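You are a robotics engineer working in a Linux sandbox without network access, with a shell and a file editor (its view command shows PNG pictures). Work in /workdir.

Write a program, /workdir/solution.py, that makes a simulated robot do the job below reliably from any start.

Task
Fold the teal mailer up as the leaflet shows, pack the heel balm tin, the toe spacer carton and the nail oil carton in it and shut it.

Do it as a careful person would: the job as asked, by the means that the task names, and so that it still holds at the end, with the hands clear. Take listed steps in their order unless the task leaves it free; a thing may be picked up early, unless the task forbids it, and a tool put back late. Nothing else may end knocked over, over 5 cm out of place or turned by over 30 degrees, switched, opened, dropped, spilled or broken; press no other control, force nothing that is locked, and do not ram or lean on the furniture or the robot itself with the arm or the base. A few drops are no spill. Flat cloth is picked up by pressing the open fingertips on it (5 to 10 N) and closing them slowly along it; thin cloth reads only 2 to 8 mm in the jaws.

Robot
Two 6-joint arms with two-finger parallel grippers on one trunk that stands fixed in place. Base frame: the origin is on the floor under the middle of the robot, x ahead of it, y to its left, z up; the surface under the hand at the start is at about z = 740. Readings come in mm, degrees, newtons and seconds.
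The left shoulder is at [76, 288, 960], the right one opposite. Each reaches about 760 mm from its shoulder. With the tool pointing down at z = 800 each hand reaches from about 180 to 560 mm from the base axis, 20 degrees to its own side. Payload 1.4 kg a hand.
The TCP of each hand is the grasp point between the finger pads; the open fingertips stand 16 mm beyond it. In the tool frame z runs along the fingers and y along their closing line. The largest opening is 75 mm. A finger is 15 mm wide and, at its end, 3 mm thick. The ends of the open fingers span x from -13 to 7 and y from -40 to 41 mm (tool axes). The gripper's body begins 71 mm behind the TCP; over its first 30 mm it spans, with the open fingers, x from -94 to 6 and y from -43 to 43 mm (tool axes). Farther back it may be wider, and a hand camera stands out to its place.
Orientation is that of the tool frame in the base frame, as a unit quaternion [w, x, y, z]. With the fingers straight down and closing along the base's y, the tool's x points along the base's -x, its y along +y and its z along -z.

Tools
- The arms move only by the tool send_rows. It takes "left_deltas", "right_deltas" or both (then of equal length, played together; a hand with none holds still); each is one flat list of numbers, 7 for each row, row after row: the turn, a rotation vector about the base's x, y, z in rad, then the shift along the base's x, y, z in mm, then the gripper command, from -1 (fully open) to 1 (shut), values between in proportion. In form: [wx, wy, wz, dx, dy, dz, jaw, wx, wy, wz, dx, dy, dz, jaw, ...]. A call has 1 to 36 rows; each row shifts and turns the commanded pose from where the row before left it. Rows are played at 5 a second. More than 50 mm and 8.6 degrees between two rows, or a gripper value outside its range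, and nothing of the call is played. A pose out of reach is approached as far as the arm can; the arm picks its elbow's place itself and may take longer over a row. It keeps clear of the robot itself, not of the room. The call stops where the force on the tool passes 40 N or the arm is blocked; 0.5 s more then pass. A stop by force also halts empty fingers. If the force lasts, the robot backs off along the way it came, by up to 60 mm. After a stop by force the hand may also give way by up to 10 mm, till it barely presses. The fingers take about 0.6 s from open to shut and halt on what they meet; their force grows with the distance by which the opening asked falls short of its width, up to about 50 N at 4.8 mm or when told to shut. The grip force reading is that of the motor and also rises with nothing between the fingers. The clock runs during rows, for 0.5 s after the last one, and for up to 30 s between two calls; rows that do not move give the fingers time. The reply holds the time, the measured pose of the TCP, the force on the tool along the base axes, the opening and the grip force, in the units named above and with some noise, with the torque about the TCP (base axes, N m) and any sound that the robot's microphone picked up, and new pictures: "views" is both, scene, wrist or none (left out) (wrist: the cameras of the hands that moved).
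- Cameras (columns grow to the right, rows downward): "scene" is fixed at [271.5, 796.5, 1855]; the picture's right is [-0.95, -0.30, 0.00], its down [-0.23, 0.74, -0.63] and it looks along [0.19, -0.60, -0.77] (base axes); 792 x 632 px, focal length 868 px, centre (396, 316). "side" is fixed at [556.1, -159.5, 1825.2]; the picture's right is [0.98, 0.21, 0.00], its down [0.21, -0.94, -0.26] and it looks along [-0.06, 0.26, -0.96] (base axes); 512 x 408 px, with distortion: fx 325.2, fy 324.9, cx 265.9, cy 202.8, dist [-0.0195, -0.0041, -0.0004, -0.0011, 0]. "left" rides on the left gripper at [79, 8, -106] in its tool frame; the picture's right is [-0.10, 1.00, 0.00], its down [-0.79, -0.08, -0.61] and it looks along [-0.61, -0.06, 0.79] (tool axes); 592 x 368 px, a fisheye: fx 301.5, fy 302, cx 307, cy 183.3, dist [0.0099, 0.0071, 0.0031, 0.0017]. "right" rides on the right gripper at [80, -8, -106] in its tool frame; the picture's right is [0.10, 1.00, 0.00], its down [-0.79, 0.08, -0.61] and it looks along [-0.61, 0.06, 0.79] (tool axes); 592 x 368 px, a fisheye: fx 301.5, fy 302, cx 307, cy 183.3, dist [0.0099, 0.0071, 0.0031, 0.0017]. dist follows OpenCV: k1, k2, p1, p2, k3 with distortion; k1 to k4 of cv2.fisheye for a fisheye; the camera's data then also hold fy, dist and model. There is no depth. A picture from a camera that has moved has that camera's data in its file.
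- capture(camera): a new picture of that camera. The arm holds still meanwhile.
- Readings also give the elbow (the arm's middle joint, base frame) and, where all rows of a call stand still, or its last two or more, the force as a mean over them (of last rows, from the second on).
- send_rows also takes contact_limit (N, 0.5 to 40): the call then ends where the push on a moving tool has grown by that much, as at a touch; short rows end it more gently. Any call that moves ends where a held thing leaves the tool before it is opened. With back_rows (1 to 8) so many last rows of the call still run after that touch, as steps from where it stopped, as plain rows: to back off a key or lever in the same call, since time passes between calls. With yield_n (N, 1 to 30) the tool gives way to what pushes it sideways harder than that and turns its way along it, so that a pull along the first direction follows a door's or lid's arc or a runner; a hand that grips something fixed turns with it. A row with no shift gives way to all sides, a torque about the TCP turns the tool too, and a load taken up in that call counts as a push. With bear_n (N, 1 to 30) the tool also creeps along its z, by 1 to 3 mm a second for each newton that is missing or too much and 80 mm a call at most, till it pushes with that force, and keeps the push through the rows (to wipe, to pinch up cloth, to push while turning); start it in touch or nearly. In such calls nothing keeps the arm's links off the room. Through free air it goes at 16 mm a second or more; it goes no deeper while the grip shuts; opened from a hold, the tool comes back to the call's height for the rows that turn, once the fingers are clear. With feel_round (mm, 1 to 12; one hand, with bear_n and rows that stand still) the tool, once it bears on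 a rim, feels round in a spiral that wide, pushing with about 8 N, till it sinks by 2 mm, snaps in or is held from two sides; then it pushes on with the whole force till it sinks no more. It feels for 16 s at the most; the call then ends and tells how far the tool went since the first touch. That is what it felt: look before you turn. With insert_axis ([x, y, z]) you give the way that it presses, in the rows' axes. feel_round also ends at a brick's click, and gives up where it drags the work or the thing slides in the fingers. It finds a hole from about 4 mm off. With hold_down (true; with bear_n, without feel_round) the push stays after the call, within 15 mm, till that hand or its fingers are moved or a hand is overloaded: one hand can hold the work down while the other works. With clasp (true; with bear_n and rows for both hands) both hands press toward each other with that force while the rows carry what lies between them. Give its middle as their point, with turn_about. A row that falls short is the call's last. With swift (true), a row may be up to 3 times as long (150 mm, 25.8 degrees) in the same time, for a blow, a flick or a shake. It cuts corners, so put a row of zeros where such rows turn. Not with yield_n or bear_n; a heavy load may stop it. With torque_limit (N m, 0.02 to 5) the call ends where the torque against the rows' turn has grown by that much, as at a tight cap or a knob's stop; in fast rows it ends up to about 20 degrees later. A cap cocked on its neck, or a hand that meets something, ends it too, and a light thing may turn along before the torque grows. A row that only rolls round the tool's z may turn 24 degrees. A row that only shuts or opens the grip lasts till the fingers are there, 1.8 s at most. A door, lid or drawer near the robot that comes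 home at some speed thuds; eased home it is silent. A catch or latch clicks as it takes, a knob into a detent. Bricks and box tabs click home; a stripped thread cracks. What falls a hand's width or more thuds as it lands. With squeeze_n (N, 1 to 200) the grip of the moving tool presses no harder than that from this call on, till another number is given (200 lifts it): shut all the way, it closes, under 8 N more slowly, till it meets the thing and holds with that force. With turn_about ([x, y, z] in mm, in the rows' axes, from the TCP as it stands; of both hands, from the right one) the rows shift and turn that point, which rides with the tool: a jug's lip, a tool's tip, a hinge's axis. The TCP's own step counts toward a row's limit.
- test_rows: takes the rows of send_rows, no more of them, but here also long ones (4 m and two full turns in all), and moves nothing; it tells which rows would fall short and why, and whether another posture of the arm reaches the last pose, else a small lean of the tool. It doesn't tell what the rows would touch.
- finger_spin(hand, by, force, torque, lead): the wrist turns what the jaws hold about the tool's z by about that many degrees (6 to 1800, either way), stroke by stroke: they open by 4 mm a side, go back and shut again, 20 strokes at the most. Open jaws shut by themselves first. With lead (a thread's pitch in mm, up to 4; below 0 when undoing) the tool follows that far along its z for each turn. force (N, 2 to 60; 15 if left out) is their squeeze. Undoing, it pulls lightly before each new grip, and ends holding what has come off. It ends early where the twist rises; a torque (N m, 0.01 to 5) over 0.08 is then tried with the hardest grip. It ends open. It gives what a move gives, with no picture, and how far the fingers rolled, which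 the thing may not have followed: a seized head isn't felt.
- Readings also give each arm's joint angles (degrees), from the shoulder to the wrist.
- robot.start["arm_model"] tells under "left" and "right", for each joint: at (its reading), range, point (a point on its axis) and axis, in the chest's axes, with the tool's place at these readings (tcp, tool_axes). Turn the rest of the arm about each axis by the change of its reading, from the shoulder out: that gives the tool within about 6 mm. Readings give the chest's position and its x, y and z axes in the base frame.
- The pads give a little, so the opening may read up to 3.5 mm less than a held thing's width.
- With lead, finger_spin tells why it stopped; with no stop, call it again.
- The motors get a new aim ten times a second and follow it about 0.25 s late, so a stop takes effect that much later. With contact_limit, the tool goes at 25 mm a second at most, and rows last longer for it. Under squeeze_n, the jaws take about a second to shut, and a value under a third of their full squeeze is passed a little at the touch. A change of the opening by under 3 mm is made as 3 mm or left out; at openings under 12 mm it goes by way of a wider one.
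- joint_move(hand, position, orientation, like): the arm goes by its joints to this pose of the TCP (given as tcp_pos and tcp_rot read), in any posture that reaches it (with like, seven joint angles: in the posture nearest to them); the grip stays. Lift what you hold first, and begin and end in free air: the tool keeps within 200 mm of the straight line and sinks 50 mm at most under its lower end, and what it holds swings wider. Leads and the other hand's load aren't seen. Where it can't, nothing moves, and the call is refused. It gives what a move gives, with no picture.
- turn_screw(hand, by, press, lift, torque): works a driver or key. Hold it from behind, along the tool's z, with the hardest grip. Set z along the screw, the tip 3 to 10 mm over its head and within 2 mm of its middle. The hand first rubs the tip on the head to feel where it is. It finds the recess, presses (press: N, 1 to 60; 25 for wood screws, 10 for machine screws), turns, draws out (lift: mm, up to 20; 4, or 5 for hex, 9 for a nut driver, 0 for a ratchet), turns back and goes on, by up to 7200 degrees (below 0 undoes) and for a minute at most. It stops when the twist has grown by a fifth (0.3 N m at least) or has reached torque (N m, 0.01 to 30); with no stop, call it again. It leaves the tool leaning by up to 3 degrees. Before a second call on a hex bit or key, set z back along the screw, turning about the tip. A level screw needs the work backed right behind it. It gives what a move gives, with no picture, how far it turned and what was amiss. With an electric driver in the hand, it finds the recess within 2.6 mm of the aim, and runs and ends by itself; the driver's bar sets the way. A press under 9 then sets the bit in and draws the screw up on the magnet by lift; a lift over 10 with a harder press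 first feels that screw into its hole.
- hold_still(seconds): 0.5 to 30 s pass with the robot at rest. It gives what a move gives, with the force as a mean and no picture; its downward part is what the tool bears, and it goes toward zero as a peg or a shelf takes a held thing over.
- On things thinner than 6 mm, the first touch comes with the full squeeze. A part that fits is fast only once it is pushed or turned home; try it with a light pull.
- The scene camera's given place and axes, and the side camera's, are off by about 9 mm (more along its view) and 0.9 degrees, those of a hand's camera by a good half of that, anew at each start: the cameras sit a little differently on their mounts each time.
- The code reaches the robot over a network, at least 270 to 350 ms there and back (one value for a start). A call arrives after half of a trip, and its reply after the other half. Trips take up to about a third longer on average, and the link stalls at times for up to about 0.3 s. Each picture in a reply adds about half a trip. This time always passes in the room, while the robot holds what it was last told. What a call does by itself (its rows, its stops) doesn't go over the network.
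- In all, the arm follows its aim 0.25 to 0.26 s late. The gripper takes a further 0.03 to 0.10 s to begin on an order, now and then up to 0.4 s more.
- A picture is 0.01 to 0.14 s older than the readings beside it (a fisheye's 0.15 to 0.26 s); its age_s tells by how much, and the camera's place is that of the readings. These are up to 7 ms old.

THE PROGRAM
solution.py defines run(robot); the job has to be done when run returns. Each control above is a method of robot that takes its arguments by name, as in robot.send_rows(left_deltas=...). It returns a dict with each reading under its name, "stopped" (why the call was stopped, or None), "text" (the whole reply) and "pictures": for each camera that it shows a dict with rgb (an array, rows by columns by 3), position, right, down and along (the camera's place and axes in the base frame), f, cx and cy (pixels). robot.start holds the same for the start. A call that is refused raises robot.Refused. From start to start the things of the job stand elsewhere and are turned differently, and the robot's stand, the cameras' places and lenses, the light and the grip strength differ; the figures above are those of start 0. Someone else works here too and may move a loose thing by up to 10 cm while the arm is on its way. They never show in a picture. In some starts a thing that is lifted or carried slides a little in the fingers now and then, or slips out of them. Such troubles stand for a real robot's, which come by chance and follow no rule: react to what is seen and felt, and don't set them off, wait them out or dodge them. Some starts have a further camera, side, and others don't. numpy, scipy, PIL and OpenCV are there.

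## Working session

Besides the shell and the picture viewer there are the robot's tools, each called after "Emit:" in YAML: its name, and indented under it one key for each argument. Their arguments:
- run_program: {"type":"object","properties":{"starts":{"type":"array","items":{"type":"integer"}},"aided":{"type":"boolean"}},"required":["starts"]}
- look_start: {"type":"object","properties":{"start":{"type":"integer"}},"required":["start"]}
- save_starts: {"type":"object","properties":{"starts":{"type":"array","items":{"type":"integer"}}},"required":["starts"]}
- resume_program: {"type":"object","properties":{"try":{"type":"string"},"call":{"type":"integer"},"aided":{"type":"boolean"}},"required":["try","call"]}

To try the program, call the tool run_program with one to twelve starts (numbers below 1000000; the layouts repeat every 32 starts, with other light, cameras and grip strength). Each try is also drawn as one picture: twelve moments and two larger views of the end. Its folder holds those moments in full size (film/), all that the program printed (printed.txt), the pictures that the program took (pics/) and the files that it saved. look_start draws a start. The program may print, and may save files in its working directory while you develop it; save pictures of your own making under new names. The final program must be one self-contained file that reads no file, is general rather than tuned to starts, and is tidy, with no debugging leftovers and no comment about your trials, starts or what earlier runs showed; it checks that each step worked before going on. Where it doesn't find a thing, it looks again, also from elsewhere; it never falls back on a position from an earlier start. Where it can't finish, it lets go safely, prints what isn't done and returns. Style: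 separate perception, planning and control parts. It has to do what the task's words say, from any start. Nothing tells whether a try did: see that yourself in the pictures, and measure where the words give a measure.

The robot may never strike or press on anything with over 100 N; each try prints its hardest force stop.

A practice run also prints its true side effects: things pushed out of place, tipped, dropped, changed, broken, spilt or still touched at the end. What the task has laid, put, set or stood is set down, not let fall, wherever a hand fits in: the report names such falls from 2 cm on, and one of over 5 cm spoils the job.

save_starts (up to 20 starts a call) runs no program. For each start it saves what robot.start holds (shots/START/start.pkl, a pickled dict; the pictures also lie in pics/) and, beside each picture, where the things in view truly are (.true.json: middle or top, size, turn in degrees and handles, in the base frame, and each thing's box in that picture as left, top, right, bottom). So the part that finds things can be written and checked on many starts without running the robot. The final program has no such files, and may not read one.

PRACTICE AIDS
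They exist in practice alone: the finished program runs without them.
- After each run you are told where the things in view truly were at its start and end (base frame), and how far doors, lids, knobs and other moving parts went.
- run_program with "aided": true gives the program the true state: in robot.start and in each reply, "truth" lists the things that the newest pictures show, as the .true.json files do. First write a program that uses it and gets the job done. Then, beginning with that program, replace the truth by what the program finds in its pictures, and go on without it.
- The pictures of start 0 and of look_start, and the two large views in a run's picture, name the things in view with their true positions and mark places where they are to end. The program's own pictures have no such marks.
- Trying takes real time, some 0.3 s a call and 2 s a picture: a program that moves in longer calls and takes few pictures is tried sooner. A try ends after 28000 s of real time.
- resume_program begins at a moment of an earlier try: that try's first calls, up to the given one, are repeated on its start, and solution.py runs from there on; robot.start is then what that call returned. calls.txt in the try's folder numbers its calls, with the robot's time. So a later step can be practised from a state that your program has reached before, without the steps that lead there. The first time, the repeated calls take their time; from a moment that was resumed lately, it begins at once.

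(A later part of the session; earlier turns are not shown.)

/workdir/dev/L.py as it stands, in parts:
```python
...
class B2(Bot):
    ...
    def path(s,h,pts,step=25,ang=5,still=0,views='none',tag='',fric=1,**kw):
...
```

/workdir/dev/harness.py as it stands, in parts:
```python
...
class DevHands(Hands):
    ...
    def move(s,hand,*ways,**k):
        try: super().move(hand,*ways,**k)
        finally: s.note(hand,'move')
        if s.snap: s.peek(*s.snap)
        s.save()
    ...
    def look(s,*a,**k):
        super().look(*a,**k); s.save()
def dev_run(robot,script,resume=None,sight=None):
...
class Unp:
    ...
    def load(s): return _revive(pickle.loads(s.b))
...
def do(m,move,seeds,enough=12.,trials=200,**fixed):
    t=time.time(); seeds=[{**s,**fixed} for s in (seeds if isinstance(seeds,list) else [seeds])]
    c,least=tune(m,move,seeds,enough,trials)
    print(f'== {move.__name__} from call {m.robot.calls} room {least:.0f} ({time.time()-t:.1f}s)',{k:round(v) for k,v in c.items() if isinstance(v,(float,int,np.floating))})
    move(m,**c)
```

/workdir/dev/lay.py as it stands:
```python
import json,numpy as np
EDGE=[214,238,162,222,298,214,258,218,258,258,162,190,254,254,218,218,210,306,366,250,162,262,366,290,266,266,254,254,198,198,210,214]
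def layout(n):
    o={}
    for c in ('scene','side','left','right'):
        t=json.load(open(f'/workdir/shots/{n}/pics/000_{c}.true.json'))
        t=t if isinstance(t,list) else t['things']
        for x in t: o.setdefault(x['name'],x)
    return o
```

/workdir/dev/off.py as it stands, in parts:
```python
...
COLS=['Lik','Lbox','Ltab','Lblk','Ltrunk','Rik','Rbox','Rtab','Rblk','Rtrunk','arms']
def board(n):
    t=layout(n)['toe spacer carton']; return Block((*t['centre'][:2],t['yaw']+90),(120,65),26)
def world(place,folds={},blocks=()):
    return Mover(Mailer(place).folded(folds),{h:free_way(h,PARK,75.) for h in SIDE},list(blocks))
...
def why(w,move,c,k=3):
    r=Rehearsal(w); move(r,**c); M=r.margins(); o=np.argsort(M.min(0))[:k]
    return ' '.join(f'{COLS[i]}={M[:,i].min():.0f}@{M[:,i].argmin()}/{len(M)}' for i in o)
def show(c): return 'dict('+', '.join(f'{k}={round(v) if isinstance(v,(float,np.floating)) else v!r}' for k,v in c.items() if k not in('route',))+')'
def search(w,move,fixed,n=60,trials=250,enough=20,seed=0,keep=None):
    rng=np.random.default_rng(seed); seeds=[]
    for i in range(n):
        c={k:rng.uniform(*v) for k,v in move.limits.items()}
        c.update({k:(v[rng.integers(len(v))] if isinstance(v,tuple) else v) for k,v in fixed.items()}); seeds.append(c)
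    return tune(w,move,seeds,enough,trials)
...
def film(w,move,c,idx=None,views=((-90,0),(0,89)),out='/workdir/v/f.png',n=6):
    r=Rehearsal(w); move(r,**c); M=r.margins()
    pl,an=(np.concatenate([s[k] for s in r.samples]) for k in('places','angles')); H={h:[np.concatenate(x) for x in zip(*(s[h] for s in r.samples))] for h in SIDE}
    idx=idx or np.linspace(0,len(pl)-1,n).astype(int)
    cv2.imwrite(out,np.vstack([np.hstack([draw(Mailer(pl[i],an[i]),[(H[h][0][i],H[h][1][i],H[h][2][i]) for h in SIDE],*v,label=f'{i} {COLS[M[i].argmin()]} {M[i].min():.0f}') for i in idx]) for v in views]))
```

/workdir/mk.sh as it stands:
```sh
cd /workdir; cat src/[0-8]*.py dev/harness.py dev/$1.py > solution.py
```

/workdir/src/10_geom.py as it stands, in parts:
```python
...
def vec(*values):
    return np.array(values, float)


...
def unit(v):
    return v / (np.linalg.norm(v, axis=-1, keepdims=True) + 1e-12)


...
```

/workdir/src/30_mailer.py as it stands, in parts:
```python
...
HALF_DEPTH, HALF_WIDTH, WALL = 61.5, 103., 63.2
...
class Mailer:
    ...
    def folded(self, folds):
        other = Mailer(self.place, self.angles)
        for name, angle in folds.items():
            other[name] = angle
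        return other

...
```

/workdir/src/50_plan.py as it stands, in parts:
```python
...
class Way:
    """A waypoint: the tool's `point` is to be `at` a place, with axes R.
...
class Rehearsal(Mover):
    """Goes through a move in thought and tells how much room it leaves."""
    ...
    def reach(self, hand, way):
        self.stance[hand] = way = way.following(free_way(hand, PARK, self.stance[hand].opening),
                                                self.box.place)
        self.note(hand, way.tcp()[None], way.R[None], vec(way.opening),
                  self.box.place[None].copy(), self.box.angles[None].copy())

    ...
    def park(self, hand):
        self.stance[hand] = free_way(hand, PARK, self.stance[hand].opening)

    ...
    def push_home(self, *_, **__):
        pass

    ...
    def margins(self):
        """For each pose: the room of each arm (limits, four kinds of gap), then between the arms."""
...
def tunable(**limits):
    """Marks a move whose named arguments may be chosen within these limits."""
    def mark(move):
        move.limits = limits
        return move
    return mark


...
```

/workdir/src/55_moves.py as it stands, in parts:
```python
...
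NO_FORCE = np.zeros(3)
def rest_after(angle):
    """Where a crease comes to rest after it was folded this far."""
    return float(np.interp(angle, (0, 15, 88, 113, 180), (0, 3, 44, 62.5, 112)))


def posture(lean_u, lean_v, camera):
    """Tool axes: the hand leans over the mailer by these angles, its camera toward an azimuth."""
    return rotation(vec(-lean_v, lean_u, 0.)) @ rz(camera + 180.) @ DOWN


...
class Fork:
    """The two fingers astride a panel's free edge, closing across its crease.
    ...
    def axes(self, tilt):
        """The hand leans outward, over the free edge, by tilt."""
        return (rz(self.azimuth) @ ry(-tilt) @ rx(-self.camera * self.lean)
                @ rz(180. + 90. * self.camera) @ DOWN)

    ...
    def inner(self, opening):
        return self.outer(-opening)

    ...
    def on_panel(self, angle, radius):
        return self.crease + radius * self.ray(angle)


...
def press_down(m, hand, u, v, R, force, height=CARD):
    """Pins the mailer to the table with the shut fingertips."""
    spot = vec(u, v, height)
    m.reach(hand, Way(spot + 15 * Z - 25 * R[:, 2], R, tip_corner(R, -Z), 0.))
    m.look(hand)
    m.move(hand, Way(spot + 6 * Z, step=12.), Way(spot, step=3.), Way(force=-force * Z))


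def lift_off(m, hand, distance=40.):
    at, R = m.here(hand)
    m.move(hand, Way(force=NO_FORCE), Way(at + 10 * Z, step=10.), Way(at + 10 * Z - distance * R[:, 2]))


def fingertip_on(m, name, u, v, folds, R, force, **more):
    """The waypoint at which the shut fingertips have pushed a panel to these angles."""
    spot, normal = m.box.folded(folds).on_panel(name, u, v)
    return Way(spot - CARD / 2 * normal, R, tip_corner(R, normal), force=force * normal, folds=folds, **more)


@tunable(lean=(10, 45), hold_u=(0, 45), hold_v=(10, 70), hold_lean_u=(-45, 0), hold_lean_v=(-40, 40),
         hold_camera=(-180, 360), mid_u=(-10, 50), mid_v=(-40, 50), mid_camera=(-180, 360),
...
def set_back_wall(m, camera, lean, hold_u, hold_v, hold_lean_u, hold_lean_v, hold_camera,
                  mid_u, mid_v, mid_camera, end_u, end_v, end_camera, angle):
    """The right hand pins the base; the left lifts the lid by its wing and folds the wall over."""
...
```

Emit:
run_program:
  starts: [0]
  aided: true

```text
start 0: the program ran to its end; ended at 73 s after 49 calls; force stops 0; side effects: none; picture: runs/017_start0/film.png
truly, at the start (base frame, mm): teal mailer middle [357.0, 34.0, 741.0], turned -76.0 degrees; heel balm tin middle [579.0, -226.0, 756.0], turned 132.0 degrees; teal mailer inside top [360.0, 35.0, 743.0], turned -76.0 degrees; toe spacer carton middle [524.0, -285.0, 756.0], turned 137.0 degrees; nail oil carton middle [473.0, -340.0, 757.0], turned 142.0 degrees; teal mailer front wall middle [266.0, 12.0, 741.0], turned to 0.0 degrees (shut 90.0, open 0.0); teal mailer left outer wall middle [325.0, 165.0, 741.0], turned to 0.0 degrees (shut 90.0, open 0.0); teal mailer left front ear middle [237.0, 136.0, 741.0], turned to -0.0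 degrees (shut 90.0, open 0.0); teal mailer back wall middle [447.0, 56.0, 741.0], turned to -0.0 degrees (shut 90.0, open 0.0); teal mailer left wall top middle [316.0, 199.0, 741.0], turned to 0.0 degrees (shut 90.0, open 0.0); teal mailer left back ear middle [415.0, 180.0, 741.0], turned to 0.0 degrees (shut 90.0, open 0.0); teal mailer left inner wall middle [308.0, 232.0, 741.0], turned to 0.0 degrees (shut 90.0, open 0.0); teal mailer right outer wall middle [389.0, -97.0, 741.0], turned to 0.0 degrees (shut 90.0, open 0.0); teal mailer right front ear middle [298.0, -111.0, 741.0], turned to -0.0 degrees (shut 90.0, open 0.0); teal mailer right inner wall middle [405.0, -164.0, 741.0], turned to 0.0 degrees (shut 90.0, open 0.0); teal mailer right back ear middle [476.0, -68.0, 741.0], turned to 0.0 degrees (shut 90.0, open 0.0)
truly, at the end (base frame, mm): teal mailer middle [382.0, 141.0, 742.0], turned 2.0 degrees; heel balm tin middle [579.0, -226.0, 756.0], turned 132.0 degrees; teal mailer inside top [382.0, 145.0, 743.0], turned 2.0 degrees; toe spacer carton middle [524.0, -285.0, 756.0], turned 137.0 degrees; nail oil carton middle [473.0, -340.0, 757.0], turned 142.0 degrees; teal mailer front wall middle [385.0, 73.0, 772.0], turned to 77.8 degrees (shut 90.0, open 0.0); teal mailer left front ear middle [258.0, 65.0, 770.0], turned to -6.6 degrees (shut 90.0, open 0.0); teal mailer left outer wall middle [247.0, 136.0, 742.0], turned to 0.5 degrees (shut 90.0, open 0.0); teal mailer left wall top middle [212.0, 135.0, 742.0], turned to -0.0 degrees (shut 90.0, open 0.0); teal mailer left inner wall middle [178.0, 133.0, 742.0], turned to 0.0 degrees (shut 90.0, open 0.0); teal mailer right front ear middle [512.0, 75.0, 770.0], turned to -6.6 degrees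 (shut 90.0, open 0.0); teal mailer back wall middle [378.0, 234.0, 741.0], turned to -0.0 degrees (shut 90.0, open 0.0); teal mailer left back ear middle [251.0, 228.0, 742.0], turned to 0.1 degrees (shut 90.0, open 0.0); teal mailer right outer wall middle [517.0, 146.0, 742.0], turned to 0.4 degrees (shut 90.0, open 0.0); teal mailer right wall top middle [552.0, 148.0, 742.0], turned to -0.0 degrees (shut 90.0, open 0.0); teal mailer right back ear middle [506.0, 238.0, 742.0], turned to 0.1 degrees (shut 90.0, open 0.0)
truly, parts that move: teal mailer front wall turns from 90 (shut) to 0 (open) degrees: 0 at the start, 0 to 145.5 on the way, 77.8 at the end; teal mailer left outer wall turns from 90 (shut) to 0 (open) degrees: 0 at the start, 0 to 0.6 on the way, 0.5 at the end; teal mailer left front ear turns from 90 (shut) to 0 (open) degrees: -0 at the start, -17.4 to -0 on the way, -6.6 at the end; teal mailer back wall turns from 90 (shut) to 0 (open) degrees: -0 at the start, -0.1 to 2.7 on the way, -0 at the end; teal mailer left wall top turns from 90 (shut) to 0 (open) degrees: 0 at the start, 0 to 0 on the way, -0 at the end; teal mailer left back ear turns from 90 (shut) to 0 (open) degrees: 0 at the start, 0 to 0.1 on the way, 0.1 at the end; teal mailer left inner wall turns from 90 (shut) to 0 (open) degrees: 0 at the start, 0 to 0 on the way, 0 at the end; teal mailer right outer wall turns from 90 (shut) to 0 (open) degrees: 0 at the start, 0 to 0.5 on the way, 0.4 at the end
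 l at [-54.5 -50.    2.8] short [-2.6 -1.1  3.2] F [ 1.2 -2.1 12.5] w 38.7
     [13] true [353.   33.4  13.5] fr=8 tilt 0
14 move l at [-54.5 -50.   37.8] short [3.3 0.8 0.8] F [-0.6  0.4 -1.2] w 75.0
     [15] true [347.8  33.   12.1] fr=8 tilt 0
   [17] look: place [347.8  33.   12.1] was [356.6  34.   13.9] fr=8 tilt 0
== carry from call 17 room -16 (0.9s) {'lean': 7, 'along': -70, 'tilt': 15, 'camera': 1}
18 travel l at [-141.4  -70.    24.7] short [ 1.3 -0.5  1.3] F [-0.2  1.8  0.1] w 54.3
   [20] look: place [347.8  33.   12.1] was [347.8  33.   12.1] fr=8 tilt 0
21 move l at [-123.1  -70.     1.4] short [ -3.2   5.2 -14.1] F [-2.7  0.9 10. ] w 12.1
     [22] true [351.2  35.8  14. ] fr=17 tilt 0
23 move l at [-76.9 -70.   53.7] short [ 0.4 -0.6  3.5] F [-2.2  1.8  0.3] w 4.0
     [24] true [364.   42.6  13.5] fr=52 tilt 0
25 move l at [-63.4 -70.   55.5] short [ 0.7 -0.  -1.8] F [-4.5  6.8  5. ] w 3.7
     [26] true [364.   42.4  13.5] fr=66 tilt 0
27 move l at [-63.4 -70.   55.5] short [ 4.2  2.5 -3.8] F [1.5 5.  3.1] w 2.2
     [28] true [388.2 118.4  89.8] fr=87 tilt 0
29 move l at [-75.5 -70.   53.7] short [ 2.4  0.3 -3.3] F [4.  5.3 1.2] w 2.2
     [30] true [386.4 119.2  90.5] fr=74 tilt 0
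31 move l at [-73.4 -70.   84.4] short [12.5 12.5 10.4] F [ 1.5  0.9 -1.1] w 56.5
     [32] true [383.  135.2  91.7] fr=47 tilt 0
   [34] look: place [383.  135.2  91.7] was [390. 120.  90.] fr=47 tilt 0
== set_front_wall from call 34 room 13 (0.0s) {'lean': 4, 'along': 49, 'tilt': 20, 'camera': 1, 'angle': 150}
35 travel l at [-123.2   49.    61.6] short [-1.8 -3.7  5.1] F [-1.6 -1.6 -1.2] w 48.4
   [37] look: place [383.  135.2  91.7] was [383.  135.2  91.7] fr=47 tilt 0
38 move l at [-90.3  49.    4.3] short [-5.4 -1.4 -9.3] F [3.3 1.7 5.3] w 2.2
     [39] true [378.  134.2  93.6] fr=68 tilt 0
40 move l at [-68.8  49.   17.6] short [ 1.5 -0.  -1.3] F [-4.4 -2.   3.5] w 2.2
     [41] true [378.6 134.4  93.1] fr=70 tilt 0
42 move l at [-46.6  49.   10. ] short [-0.6  1.1 -5.6] F [ 1.3 -0.6 12.4] w 2.9
     [43] true [383.  140.4  91.5] fr=146 ba=2 LFE=-17 RFE=-17 tilt 2
44 move l at [-61.5  49.   18.6] short [-0.8  1.   0.5] F [3.4 2.7 0.9] w 2.2
     [45] true [382.4 139.   92.2] fr=89 LFE=-7 RFE=-7 tilt 0
46 move l at [-51.7  49.   84.6] short [-0.1  1.2 -1.3] F [ 1.5 -0.6 -1.4] w 24.0
     [47] true [382.  141.2  92.1] fr=78 LFE=-7 RFE=-7 tilt 0
   [49] look: place [382.  141.2  92.1] was [383.  135.2  91.7] fr=78 LFE=-7 RFE=-7 tilt 0
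calls 49 time 71.2
```

View /workdir/runs/017_start0/film.png

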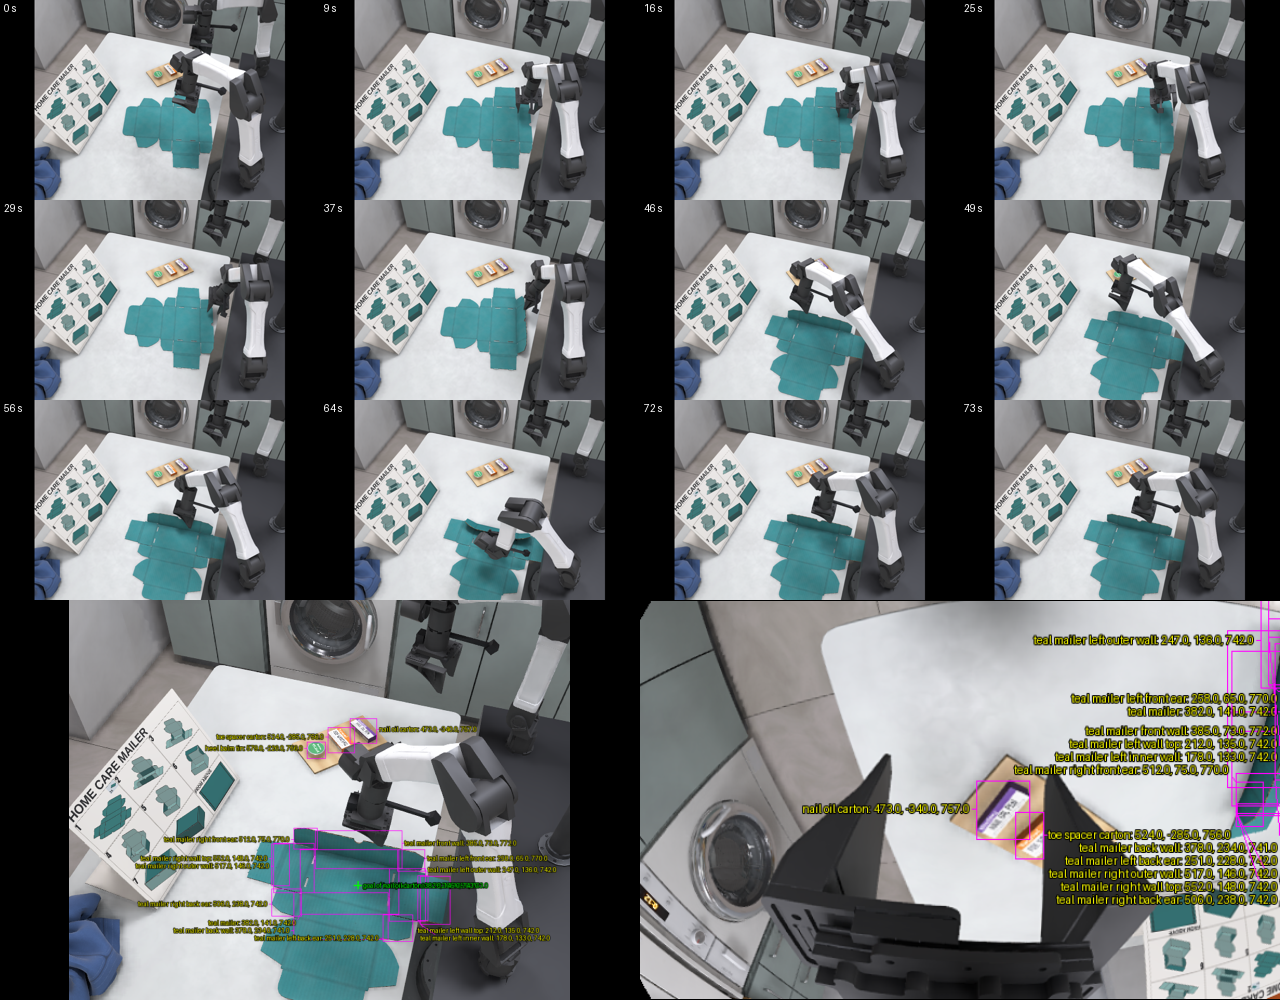

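```bash
cd /workdir && sed -n 5,14p runs/017_start0/printed.txt; ls runs/017_start0/pics | grep png | tr '\n' ' '
```

```text
5 travel l at [-54.5 -50.   37.8] short [ 1.1 -0.8 -1.7] F [-2.4  3.3  0.5] w 75.0
   [7] look: place [356.6  34.   13.9] was [356.7  34.   14. ]  tilt 0
8 move l at [-54.5 -50.    2.8] short [ 6.  -0.8 -6.4] F [ 1.7  0.4 20.9] w 74.6
     [9] true [356.6  34.   13.9]  tilt 0
10 move l at [-54.5 -50.    2.8] short [ 5.1 -1.8 -6.3] F [-1.3  0.7 19.9] w 64.2
     [11] true [352.4  32.8  13.5]  tilt 0
12 move l at [-54.5 -50.    2.8] short [-2.6 -1.1  3.2] F [ 1.2 -2.1 12.5] w 38.7
     [13] true [353.   33.4  13.5] fr=8 tilt 0
14 move l at [-54.5 -50.   37.8] short [3.3 0.8 0.8] F [-0.6  0.4 -1.2] w 75.0
     [15] true [347.8  33.   12.1] fr=8 tilt 0
000_left.png 000_right.png 000_scene.png 000_side.png 003_scene.png 004_left.png 006_scene.png 007_left.png 009_scene.png 011_scene.png 013_scene.png 015_scene.png 016_scene.png 017_left.png 019_scene.png 020_left.png 022_scene.png 024_scene.png 026_scene.png 028_scene.png 030_scene.png 032_scene.png 033_scene.png 034_left.png 036_scene.png 037_left.png 039_scene.png 041_scene.png 043_scene.png 045_scene.png 047_scene.png 048_scene.png 049_left.png 
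```

```bash
cd /workdir && sed -i 's/return float(np.interp(angle, (0, 15, 88, 113, 180), (0, 3, 44, 62.5, 112)))/return max(0.56 * (angle - 7.), 0.)/' src/55_moves.py && cat > /tmp/s1.py <<'E'
exec(open('/workdir/dev/off.py').read())
n=0
w=world((390,120,90),{'front':80},blocks=[board(n)])
c=dict(lean=10, hold_u=36, hold_v=41, hold_lean_u=-43, hold_lean_v=-24, hold_camera=257, mid_u=41, mid_v=-23, mid_camera=149, end_u=-1, end_v=14, end_camera=166, camera=-1, angle=152)
r=Rehearsal(w); set_back_wall(r,**c); M=r.margins(); print(COLS); print(M[::2].round().astype(int).clip(-99,99))
film(w,set_back_wall,c,idx=[10,13,20,28,37,41])
E
python3 /tmp/s1.py
```

```text
['Lik', 'Lbox', 'Ltab', 'Lblk', 'Ltrunk', 'Rik', 'Rbox', 'Rtab', 'Rblk', 'Rtrunk', 'arms']
[[ 26  99  99  99  99   7  -3  60  99  97  99]
 [ 26  99  99  99  99  13   2  34  99  87  99]
 [ 26  99  99  99  99  13   1  27  99  87  99]
 [ 56  49  44  99 -20  13   1  27  99  87  99]
 [ 54  41  28  99 -16  13   1  27  99  87  99]
 [ 55  41  42  99 -16  13   1  27  99  87  99]
 [ 58  36  53  99 -19  13   1  27  99  87  99]
 [ 65  13  92  99 -13  13   1  27  99  87  99]
 [ 69 -11  99  99  19  13   1  27  99  87  99]
 [ 68 -10  99  99  40  13   1  27  99  87  99]
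 [ 67  -6  99  99  56  13   1  27  99  87  99]
 [ 81   1  99  99  70  13   1  27  99  87  99]
 [ 57   6  99  99  78  13   1  27  99  87  87]
 [ 31  23  99  99  85  13   1  27  99  87  73]
 [ 56  26  99  99  99  13   1  27  99  87  36]
 [ 86  13  99  99  99  13   1  27  99  87   9]
 [ 55   5  99  99  94  13 -16  27  99  87  -9]
 [ 55   5  99  99  94  13 -15  38  99  87  -8]
 [ 55   5  99  99  94  -1 -17  75  99  99  -6]
 [ 55   5  99  99  94 -16 -10  99  99  99   8]
 [ 26  35  80  99  85  26  99  99  99  99  99]
 [ 69  23  93  99  99  26  99  99  99  99  99]
 [ 84  -2  78  99  99  26  99  99  99  99  99]
 [ 60  -8  71  99  99  26  99  99  99  99  99]]
```

View /workdir/v/f.png

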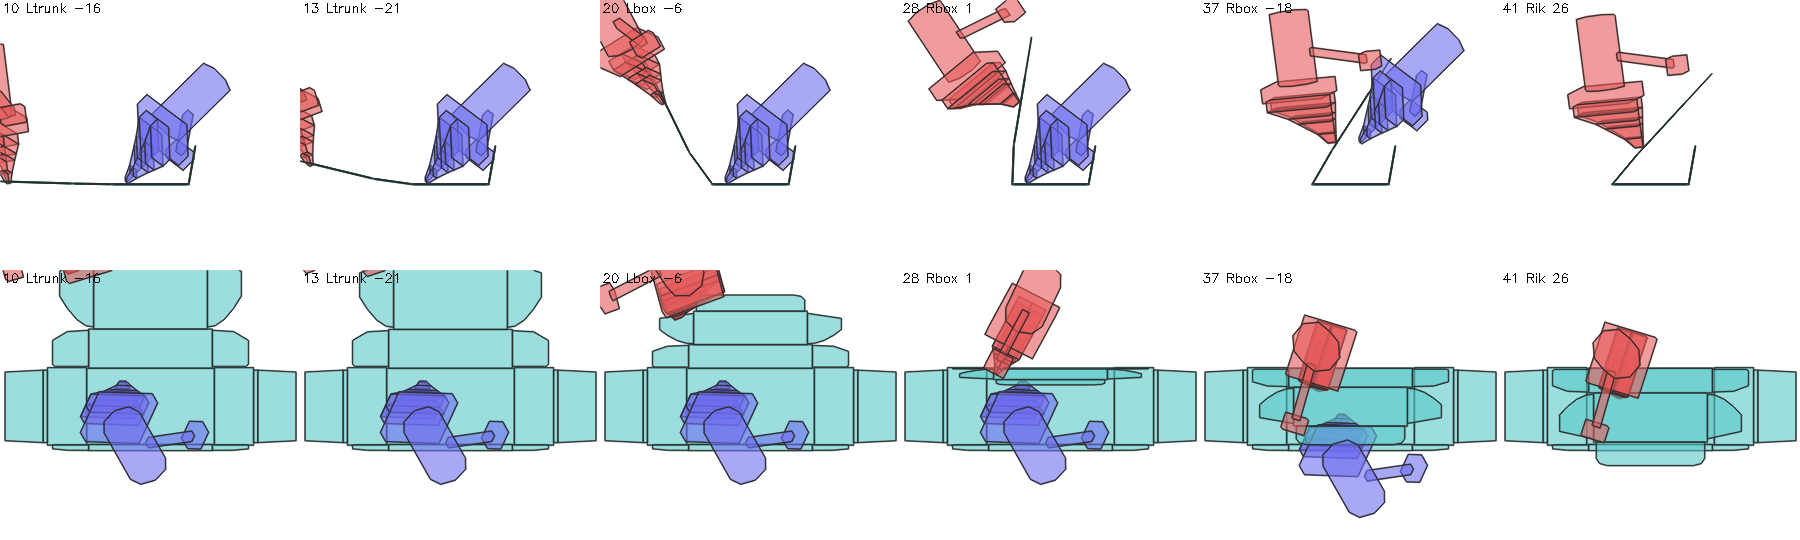

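```bash
cd /workdir && python3 - <<'E'
s=open('src/55_moves.py').read()
i=s.index("@tunable(lean=(10, 45), hold_u")
s=s[:i]+'''@tunable(lean=(-25, 25), along=(-45, 45), hold_u=(-15, 20), hold_v=(-30, 30), hold_lean_u=(-45, 0),
         hold_lean_v=(-40, 40), hold_camera=(-180, 360))
def set_back_wall(m, camera, lean, along, hold_u, hold_v, hold_lean_u, hold_lean_v, hold_camera, angle):
    """The right hand pins the base; the left lifts the lid by its tuck and folds the wall over."""
    press_down(m, 'right', hold_u, along + hold_v, posture(hold_lean_u, hold_lean_v, hold_camera), 18.)
    fork = Fork('back', camera, lean, 0.)
    edge = vec(301., along, 0.)

    def face(depth):
        return fork.inner(6. + .5 * depth) - depth * Z

    m.reach('left', Way(edge + 14 * X + 30 * Z, fork.axes(10.), face(0.), 0., touch=('tuck', 'lid', 'back')))
    m.look('left')
    m.move('left', Way(edge + 14 * X + 8 * Z, step=10.), Way(edge + 14 * X + Z, force=-1.5 * Z, step=2.),
           Way(edge + Z, force=-3 * X - Z, rows=4), Way(force=-5 * X, rows=3))
    ways = []
    for wall, tilt, depth, push in ((1, 10, 0, 5), (2, 12, 0, 5), (4, 15, 0, 5), (8, 20, 0, 4.5), (14, 25, 0, 4),
                                    (24, 30, 0, 3.5), (36, 35, 3, 3), (48, 35, 8, 2), (58, 35, 12, 1)):
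        folds = {'back': wall, 'lid': min(.7 * wall, 8.)}
        spot, normal = m.box.folded(folds).on_panel('tuck', *edge[:2])
        toward = unit(vec(HALF_DEPTH, along, 0.) - spot)
        ways.append(Way(spot, fork.axes(tilt), face(depth), force=push * toward + 1.2 * normal,
                        folds=folds, step=12.))
    m.move('left', *ways)

    def pushing(wall, u):
        folds = {'back': wall, 'lid': 10. * (u - 124.7) / (u - HALF_DEPTH)}
        return fingertip_on(m, 'lid', u, along, folds, fork.axes(np.clip(130. - wall, 10., 45.)),
                            330. / (u - HALF_DEPTH), step=16.)

    m.move('left', pushing(72., 285.), pushing(85., 240.), pushing(95., 190.), pushing(105., 150.),
           pushing(117., 138.))
    lift_off(m, 'right', 130.)
    m.park('right')
    m.move('left', pushing(135., 138.), pushing(angle, 138.))
    m.push_home('left', m.box.on_panel('lid', 138., along)[1])
    back = [pushing(a, 138.) for a in (130., 110., rest_after(angle))]
    for way in back:
        way.force = NO_FORCE
    m.move('left', *back, Way(back[-1].at + vec(35., 0., 10.), folds={'lid': 2.}))
'''
open('src/55_moves.py','w').write(s)
E
cat > /tmp/s1.py <<'E'
exec(open('/workdir/dev/off.py').read())
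n=0
w=world((390,120,90),{'front':80},blocks=[board(n)])
t=time.time()
for sd in (0,1):
    c,l=search(w,set_back_wall,dict(camera=-1,angle=152.),n=100,trials=150,seed=sd,enough=14); print(show(c),round(l),why(w,set_back_wall,c))
print(time.time()-t)
E
python3 /tmp/s1.py
```

```text
dict(lean=-6, along=43, hold_u=-15, hold_v=-11, hold_lean_u=-34, hold_lean_v=14, hold_camera=94, camera=-1, angle=152) -2 Rbox=-2@3/49 Lik=6@21/49 Lbox=16@46/49
dict(lean=7, along=41, hold_u=-14, hold_v=22, hold_lean_u=-38, hold_lean_v=-15, hold_camera=249, camera=-1, angle=152) -3 Rbox=-3@3/49 Rik=2@40/49 Lbox=22@46/49
18.855656623840332
```

```bash
cd /workdir && cat > /tmp/s1.py <<'E'
exec(open('/workdir/dev/off.py').read())
n=0
w=world((390,120,90),{'front':80},blocks=[board(n)])
c=dict(lean=7, along=21, hold_u=-5, hold_v=0, hold_lean_u=-38, hold_lean_v=0, hold_camera=90, camera=-1, angle=152)
r=Rehearsal(w); set_back_wall(r,**c); M=r.margins(); print(COLS); print(np.c_[np.arange(len(M)),M.round().clip(-99,99)].astype(int)[[0,3,16,19,21,24,28,32,34,35,36,37,38,39,40,44,46]])
film(w,set_back_wall,c,idx=[3,21,28,35,37,44])
E
python3 /tmp/s1.py
```

```text
['Lik', 'Lbox', 'Ltab', 'Lblk', 'Ltrunk', 'Rik', 'Rbox', 'Rtab', 'Rblk', 'Rtrunk', 'arms']
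[[ 0 26 99 99 99 99 99  5 66 99 99 99]
 [ 3 26 99 99 99 99 99 -8 29 99 99 99]
 [16 58 75 99 99 99 99 -8 29 99 99 99]
 [19 37 72 99 99 99 99 -8 29 99 99 99]
 [21 36 68 99 99 99 99 -8 29 99 99 99]
 [24 40 62 99 99 99 99 -8 29 99 99 99]
 [28 79 39 99 99 99 99 -8 29 99 99 99]
 [32 99 29 99 99 99 99 -8 29 99 99 49]
 [34 99 28 99 99 99 99 -8 29 99 99 28]
 [35 99 28 99 99 99 99 -6 40 99 99 26]
 [36 99 28 99 99 99 99  1 61 99 99 36]
 [37 99 28 99 99 99 99 13 82 99 99 44]
 [38 99 28 99 99 99 99 33 99 99 99 57]
 [39 99 28 99 99 99 99 38 99 99 99 70]
 [40 99 28 99 99 99 99 48 99 99 99 81]
 [44 99 28 99 99 99 26 99 99 99 99 99]
 [46 86 22 96 99 94 26 99 99 99 99 99]]
```

View /workdir/v/f.png

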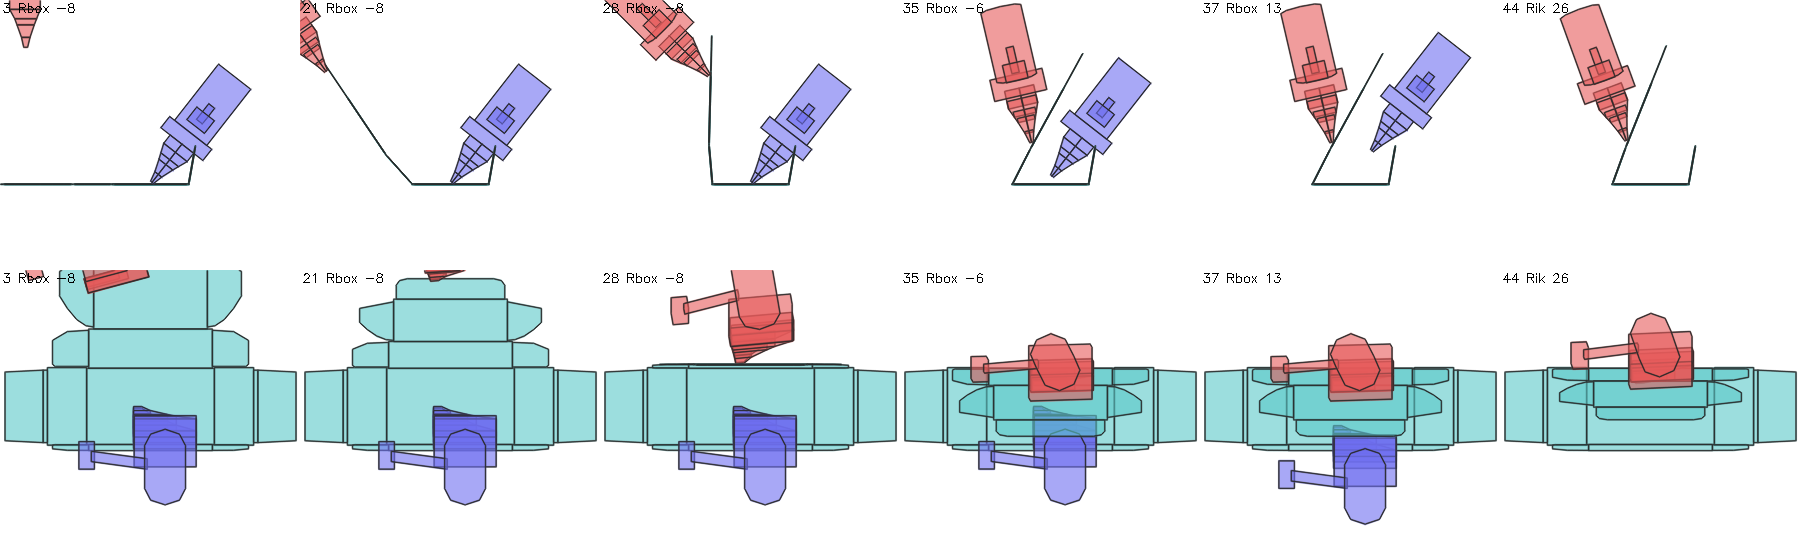

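```bash
cd /workdir && python3 - <<'E'
s=open('src/55_moves.py').read()
s=s.replace("""    press_down(m, 'right', hold_u, along + hold_v, posture(hold_lean_u, hold_lean_v, hold_camera), 18.)
""","""    press_down(m, 'right', hold_u, along + hold_v, posture(-5., hold_lean_v, hold_camera), 18.)
    front = m.box['front']
    m.move('right', Way(R=posture(hold_lean_u, hold_lean_v, hold_camera), folds={'front': 58.}))
""").replace("""    m.park('right')
    m.move('left', pushing(135""","""    m.box['front'] = front
    m.park('right')
    m.move('left', pushing(135""")
open('src/55_moves.py','w').write(s)
E
cat > dev/t1.py <<'E'
def script(m):
    m.snap=('scene',)
    m.park('left'); m.look('left')
    do(m,set_back_wall,dict(lean=7, along=21, hold_u=0, hold_v=0, hold_lean_u=-35, hold_lean_v=0, hold_camera=90, camera=-1, angle=152),enough=0)
    m.look('left')
def run(robot): dev_run(robot,script,('017',49))
E
sh mk.sh t1; python3 dev/fake.py 0
```

```text
== set_back_wall from call 52 room 1 (0.4s) {'lean': 5, 'along': 30, 'hold_u': 1, 'hold_v': 3, 'hold_lean_u': -32, 'hold_lean_v': 3, 'hold_camera': 90, 'camera': -1, 'angle': 152}
calls 77 time 47.60000000000001
```

Emit:
resume_program:
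  try: "017_start0"
  call: 49
  aided: true

```text
start 0: the program ran to its end; ended at 120 s after 28 calls; force stops 0; side effects: none; picture: runs/018_start0/film.png
truly, at the start (base frame, mm): teal mailer middle [357.0, 34.0, 741.0], turned -76.0 degrees; heel balm tin middle [579.0, -226.0, 756.0], turned 132.0 degrees; teal mailer inside top [360.0, 35.0, 743.0], turned -76.0 degrees; toe spacer carton middle [524.0, -285.0, 756.0], turned 137.0 degrees; nail oil carton middle [473.0, -340.0, 757.0], turned 142.0 degrees; teal mailer front wall middle [266.0, 12.0, 741.0], turned to 0.0 degrees (shut 90.0, open 0.0); teal mailer left outer wall middle [325.0, 165.0, 741.0], turned to 0.0 degrees (shut 90.0, open 0.0); teal mailer left front ear middle [237.0, 136.0, 741.0], turned to -0.0 degrees (shut 90.0, open 0.0); teal mailer back wall middle [447.0, 56.0, 741.0], turned to -0.0 degrees (shut 90.0, open 0.0); teal mailer left wall top middle [316.0, 199.0, 741.0], turned to 0.0 degrees (shut 90.0, open 0.0); teal mailer left back ear middle [415.0, 180.0, 741.0], turned to 0.0 degrees (shut 90.0, open 0.0); teal mailer left inner wall middle [308.0, 232.0, 741.0], turned to 0.0 degrees (shut 90.0, open 0.0); teal mailer right outer wall middle [389.0, -97.0, 741.0], turned to 0.0 degrees (shut 90.0, open 0.0); teal mailer right front ear middle [298.0, -111.0, 741.0], turned to -0.0 degrees (shut 90.0, open 0.0); teal mailer right inner wall middle [405.0, -164.0, 741.0], turned to 0.0 degrees (shut 90.0, open 0.0); teal mailer right back ear middle [476.0, -68.0, 741.0], turned to 0.0 degrees (shut 90.0, open 0.0)
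truly, at the end (base frame, mm): teal mailer middle [383.0, 144.0, 741.0], turned 2.0 degrees; heel balm tin middle [579.0, -226.0, 756.0], turned 132.0 degrees; teal mailer inside top [383.0, 148.0, 743.0], turned 2.0 degrees; toe spacer carton middle [524.0, -285.0, 756.0], turned 137.0 degrees; nail oil carton middle [473.0, -340.0, 757.0], turned 142.0 degrees; teal mailer back wall middle [380.0, 237.0, 742.0], turned to 0.1 degrees (shut 90.0, open 0.0); teal mailer lid middle [377.0, 328.0, 742.0], turned to -0.1 degrees (shut 90.0, open 0.0); teal mailer left back ear middle [253.0, 231.0, 742.0], turned to 0.1 degrees (shut 90.0, open 0.0); teal mailer left lid wing middle [262.0, 325.0, 742.0], turned to 0.1 degrees (shut 90.0, open 0.0); teal mailer tuck flap middle [374.0, 416.0, 742.0], turned to 1.0 degrees (shut 90.0, open 0.0); teal mailer right lid wing middle [492.0, 333.0, 742.0], turned to 0.1 degrees (shut 90.0, open 0.0); teal mailer right back ear middle [508.0, 240.0, 742.0], turned to 0.1 degrees (shut 90.0, open 0.0); teal mailer left outer wall middle [249.0, 139.0, 742.0], turned to 0.4 degrees (shut 90.0, open 0.0); teal mailer front wall middle [386.0, 72.0, 771.0], turned to 70.9 degrees (shut 90.0, open 0.0); teal mailer left wall top middle [214.0, 138.0, 742.0], turned to -0.0 degrees (shut 90.0, open 0.0); teal mailer right outer wall middle [518.0, 149.0, 742.0], turned to 0.4 degrees (shut 90.0, open 0.0)
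truly, parts that move: teal mailer front wall turns from 90 (shut) to 0 (open) degrees: 0 at the start, 0 to 145.5 on the way, 70.9 at the end; teal mailer left outer wall turns from 90 (shut) to 0 (open) degrees: 0 at the start, 0 to 0.6 on the way, 0.4 at the end; teal mailer left front ear turns from 90 (shut) to 0 (open) degrees: -0 at the start, -17.4 to -0 on the way, -6.6 at the end; teal mailer back wall turns from 90 (shut) to 0 (open) degrees: -0 at the start, -0.1 to 2.7 on the way, 0.1 at the end; teal mailer left wall top turns from 90 (shut) to 0 (open) degrees: 0 at the start, 0 to 0 on the way, -0 at the end; teal mailer left back ear turns from 90 (shut) to 0 (open) degrees: 0 at the start, 0 to 0.1 on the way, 0.1 at the end; teal mailer left inner wall turns from 90 (shut) to 0 (open) degrees: 0 at the start, 0 to 0 on the way, 0 at the end; teal mailer right outer wall turns from 90 (shut) to 0 (open) degrees: 0 at the start, 0 to 0.5 on the way, 0.4 at the end
50 travel l at [221.5  93.4 222.3] short [-0.4 -1.3 -2.8] F [ 0.1 -2.7 -0.1] w 24.0
   [52] look: place [382. 141.  92.] was [382.  141.2  92.1]  tilt 0
== set_back_wall from call 52 room 1 (0.4s) {'lean': 5, 'along': 30, 'hold_u': 1, 'hold_v': 3, 'hold_lean_u': -32, 'hold_lean_v': 3, 'hold_camera': 90, 'camera': -1, 'angle': 152}
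53 travel r at [-1.  33.9 42.7] short [-2.1 -1.2 -0.1] F [-0.1 -0.3  0. ] w 0.0
   [55] look: place [382.  141.2  92.1] was [382. 141.  92.] fr=78 LFE=-7 RFE=-7 tilt 0
56 move r at [ 1.2 32.6  2.8] short [ 0.7 -3.3 -3.5] F [-2.6  1.6 21.3] w 0.0
     [57] true [382.  141.2  92.1] fr=78 LFE=-7 RFE=-7 tilt 0
58 move r at [ 1.2 32.6  2.8] short [ 6.7 -3.4 -1.2] F [-1.6 -0.4 21.9] w 0.0
     [59] true [382.  141.2  92.1] fr=71 LFE=-7 RFE=-7 tilt 0
60 travel l at [315.   29.8  30. ] short [-0.2 -1.1  1.6] F [ 0.2 -0.6  0.1] w 0.0
   [62] look: place [382.  141.2  92.1] was [382.  141.2  92.1] fr=71 LFE=-7 RFE=-7 tilt 0
63 move l at [301.   29.8   1. ] short [5.5 1.2 0. ] F [3.4 1.7 0.9] w 0.0
     [64] true [382.  141.2  92.1] fr=71 LFE=-7 RFE=-7 tilt 0
65 move l at [166.7  29.8 216.1] short [ 4.2  0.2 -0.8] F [ 1.6 -2.8  0.8] w 0.0
     [66] true [382.  141.2  92.1] fr=71 LFE=-7 RFE=-7 tilt 0
67 move l at [27.6 29.8 70. ] short [11.6 -1.  -0.4] F [1.6 4.6 0.7] w 0.0
     [68] true [382.  141.2  92.1] fr=71 LFE=-7 RFE=-7 tilt 0
69 move r at [-68.3  39.  122.5] short [-3.3  6.3 -1.8] F [ 2.7 -3.3 -0.4] w 0.0
     [70] true [383.4 144.2  92.2] fr=71 LFE=-7 RFE=-7 tilt 0
71 travel r at [-496.2  120.1  222.3] short [-0.4  3.4 -8. ] F [ 1.1 -1.3 -0.1] w 0.0
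72 move l at [-5.6 29.8 38.2] short [ 4.1 -1.8  3.3] F [0.8 1.  1. ] w 0.0
     [73] true [383.4 144.2  92.2] fr=71 LFE=-7 RFE=-7 tilt 0
74 move l at [109.2  29.8  86.9] short [-1.2  1.3 -0.2] F [-2.   2.2  0.3] w 0.0
     [75] true [383.4 144.2  92.2] fr=71 tilt 0
   [77] look: place [383.4 144.2  92.2] was [382.  141.2  92.1] fr=71 tilt 0
calls 77 time 118.6
```

```bash
cd /workdir && ls runs/018_start0/pics | grep png | tr '\n' ' '; head -3 runs/018_start0/calls.txt; python3 - <<'E'
import cv2,glob,numpy as np
fs=sorted(glob.glob('/workdir/runs/018_start0/pics/*_scene.png'))
a=cv2.imread([f for f in fs if '64_' in f or '015_' in f][0])[330:632,300:700]
l=sorted(glob.glob('/workdir/runs/018_start0/pics/*_left.png'))
b=cv2.imread(l[-2])
a=cv2.resize(a,(int(400*368/302),368))
cv2.imwrite('/workdir/v/a.png',np.hstack([a,b]))
E
```

```text
060_left.png 062_scene.png 063_left.png 066_scene.png 067_right.png 069_scene.png 071_scene.png 073_scene.png 074_left.png 076_scene.png 079_scene.png 081_scene.png 083_scene.png 086_scene.png 088_scene.png 089_scene.png 090_left.png 1 1.5 s send_rows
2 4.2 s send_rows
3 4.4 s captureTraceback (most recent call last):
  File "<stdin>", line 3, in <module>
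IndexError: list index out of range
```

View /workdir/v/a.png

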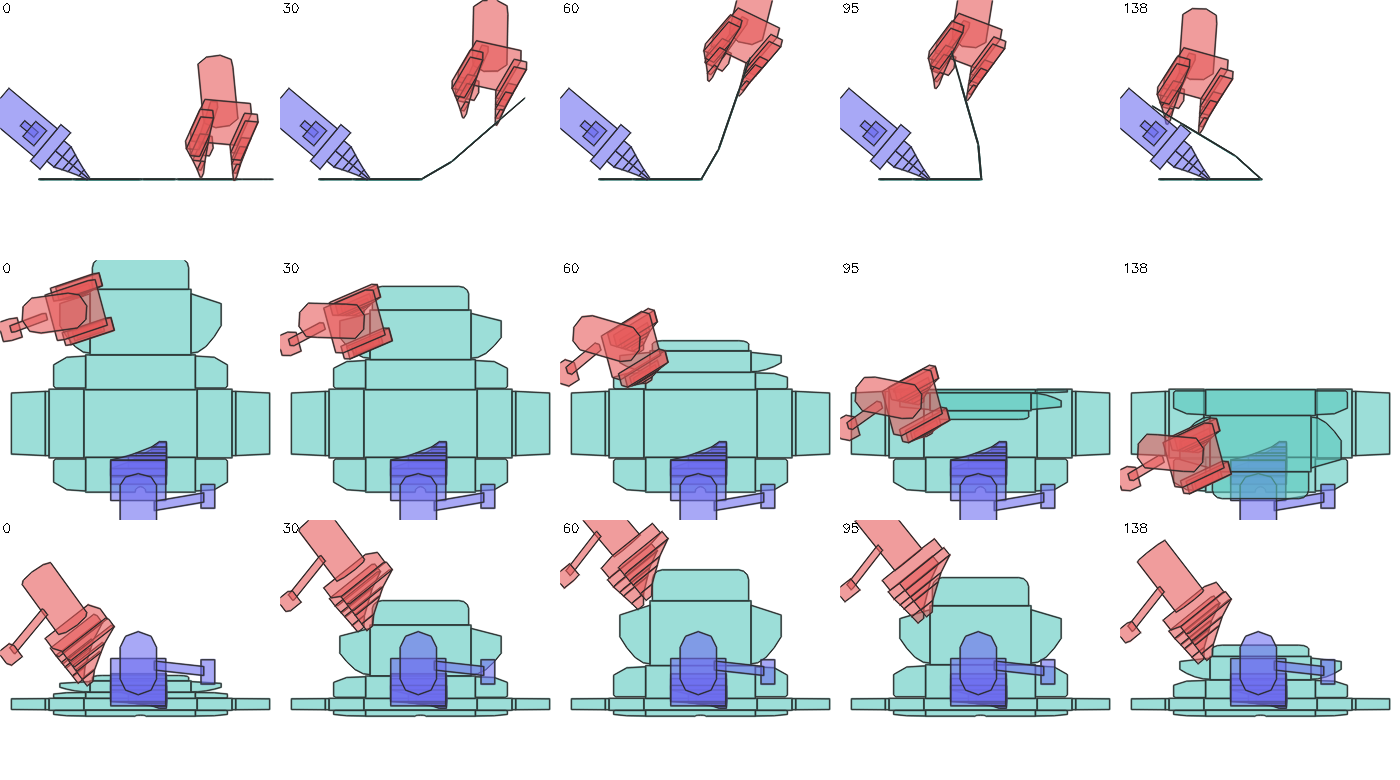

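```bash
cd /workdir && df -h . | tail -1; cat > dev/runlib.py <<'E'
import pickle,glob,json,cv2,numpy as np,os
def rundir(r): return sorted(glob.glob(f'/workdir/runs/{int(r):03d}_*'))[0]
def load_log(r):
    """list of (call,name,args,reply,{camera:file})"""
    d=rundir(r); log=pickle.load(open(d+'/log.pkl','rb')); out=[]
    files=sorted(glob.glob(d+'/pics/*.png')); first=os.path.basename(files[0])[:3]
    need=sum(len(e[4]) for e in log); files=files[len(files)-need:] if need else []
    for c,name,k,rep,cams in log:
        pics={}
        for cam in cams:
            f=next(f for f in files if f.endswith(cam+'.png')); files.remove(f); pics[cam]=f
        out.append((c,name,k,rep,pics))
    return out
def picture(f):
    P=json.load(open(f[:-4]+'.json')); P['rgb']=cv2.imread(f)[...,::-1].copy(); return P
E
cat > dev/pic.py <<'E'
# pic.py RUN cols scale crop(x0,y0,x1,y1 or -) calls...
import sys; sys.path.insert(0,'/workdir/dev')
from runlib import *
log=load_log(sys.argv[1]); cols,sc=int(sys.argv[2]),float(sys.argv[3]); crop=None if sys.argv[4]=='-' else [int(x) for x in sys.argv[4].split(',')]
ims=[]
for c in sys.argv[5:]:
    e=next(e for e in log if e[0]>=int(c) and e[4])
    for cam,f in e[4].items():
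        im=cv2.imread(f)
        if crop and cam=='scene': im=im[crop[1]:crop[3],crop[0]:crop[2]]
        k=sc if cam=='scene' or not crop else (crop[3]-crop[1])*sc/im.shape[0]
        im=cv2.resize(im,None,fx=k,fy=k,interpolation=cv2.INTER_AREA if k<1 else cv2.INTER_CUBIC); cv2.putText(im,str(e[0]),(3,14),0,.5,(0,0,255),1); ims.append(im)
rows=[ims[i:i+cols] for i in range(0,len(ims),cols)]
rows=[np.hstack([cv2.copyMakeBorder(i,0,max(j.shape[0] for j in r)-i.shape[0],0,2,0) for i in r]) for r in rows]
W=max(r.shape[1] for r in rows); cv2.imwrite('/workdir/v/a.png',np.vstack([cv2.copyMakeBorder(r,0,2,0,W-r.shape[1],0) for r in rows]))
E
python3 dev/pic.py 18 3 1.2 280,330,680,632 61 62 64
```

```text
/dev/vda        252G  1.8G   80G   3% /
```

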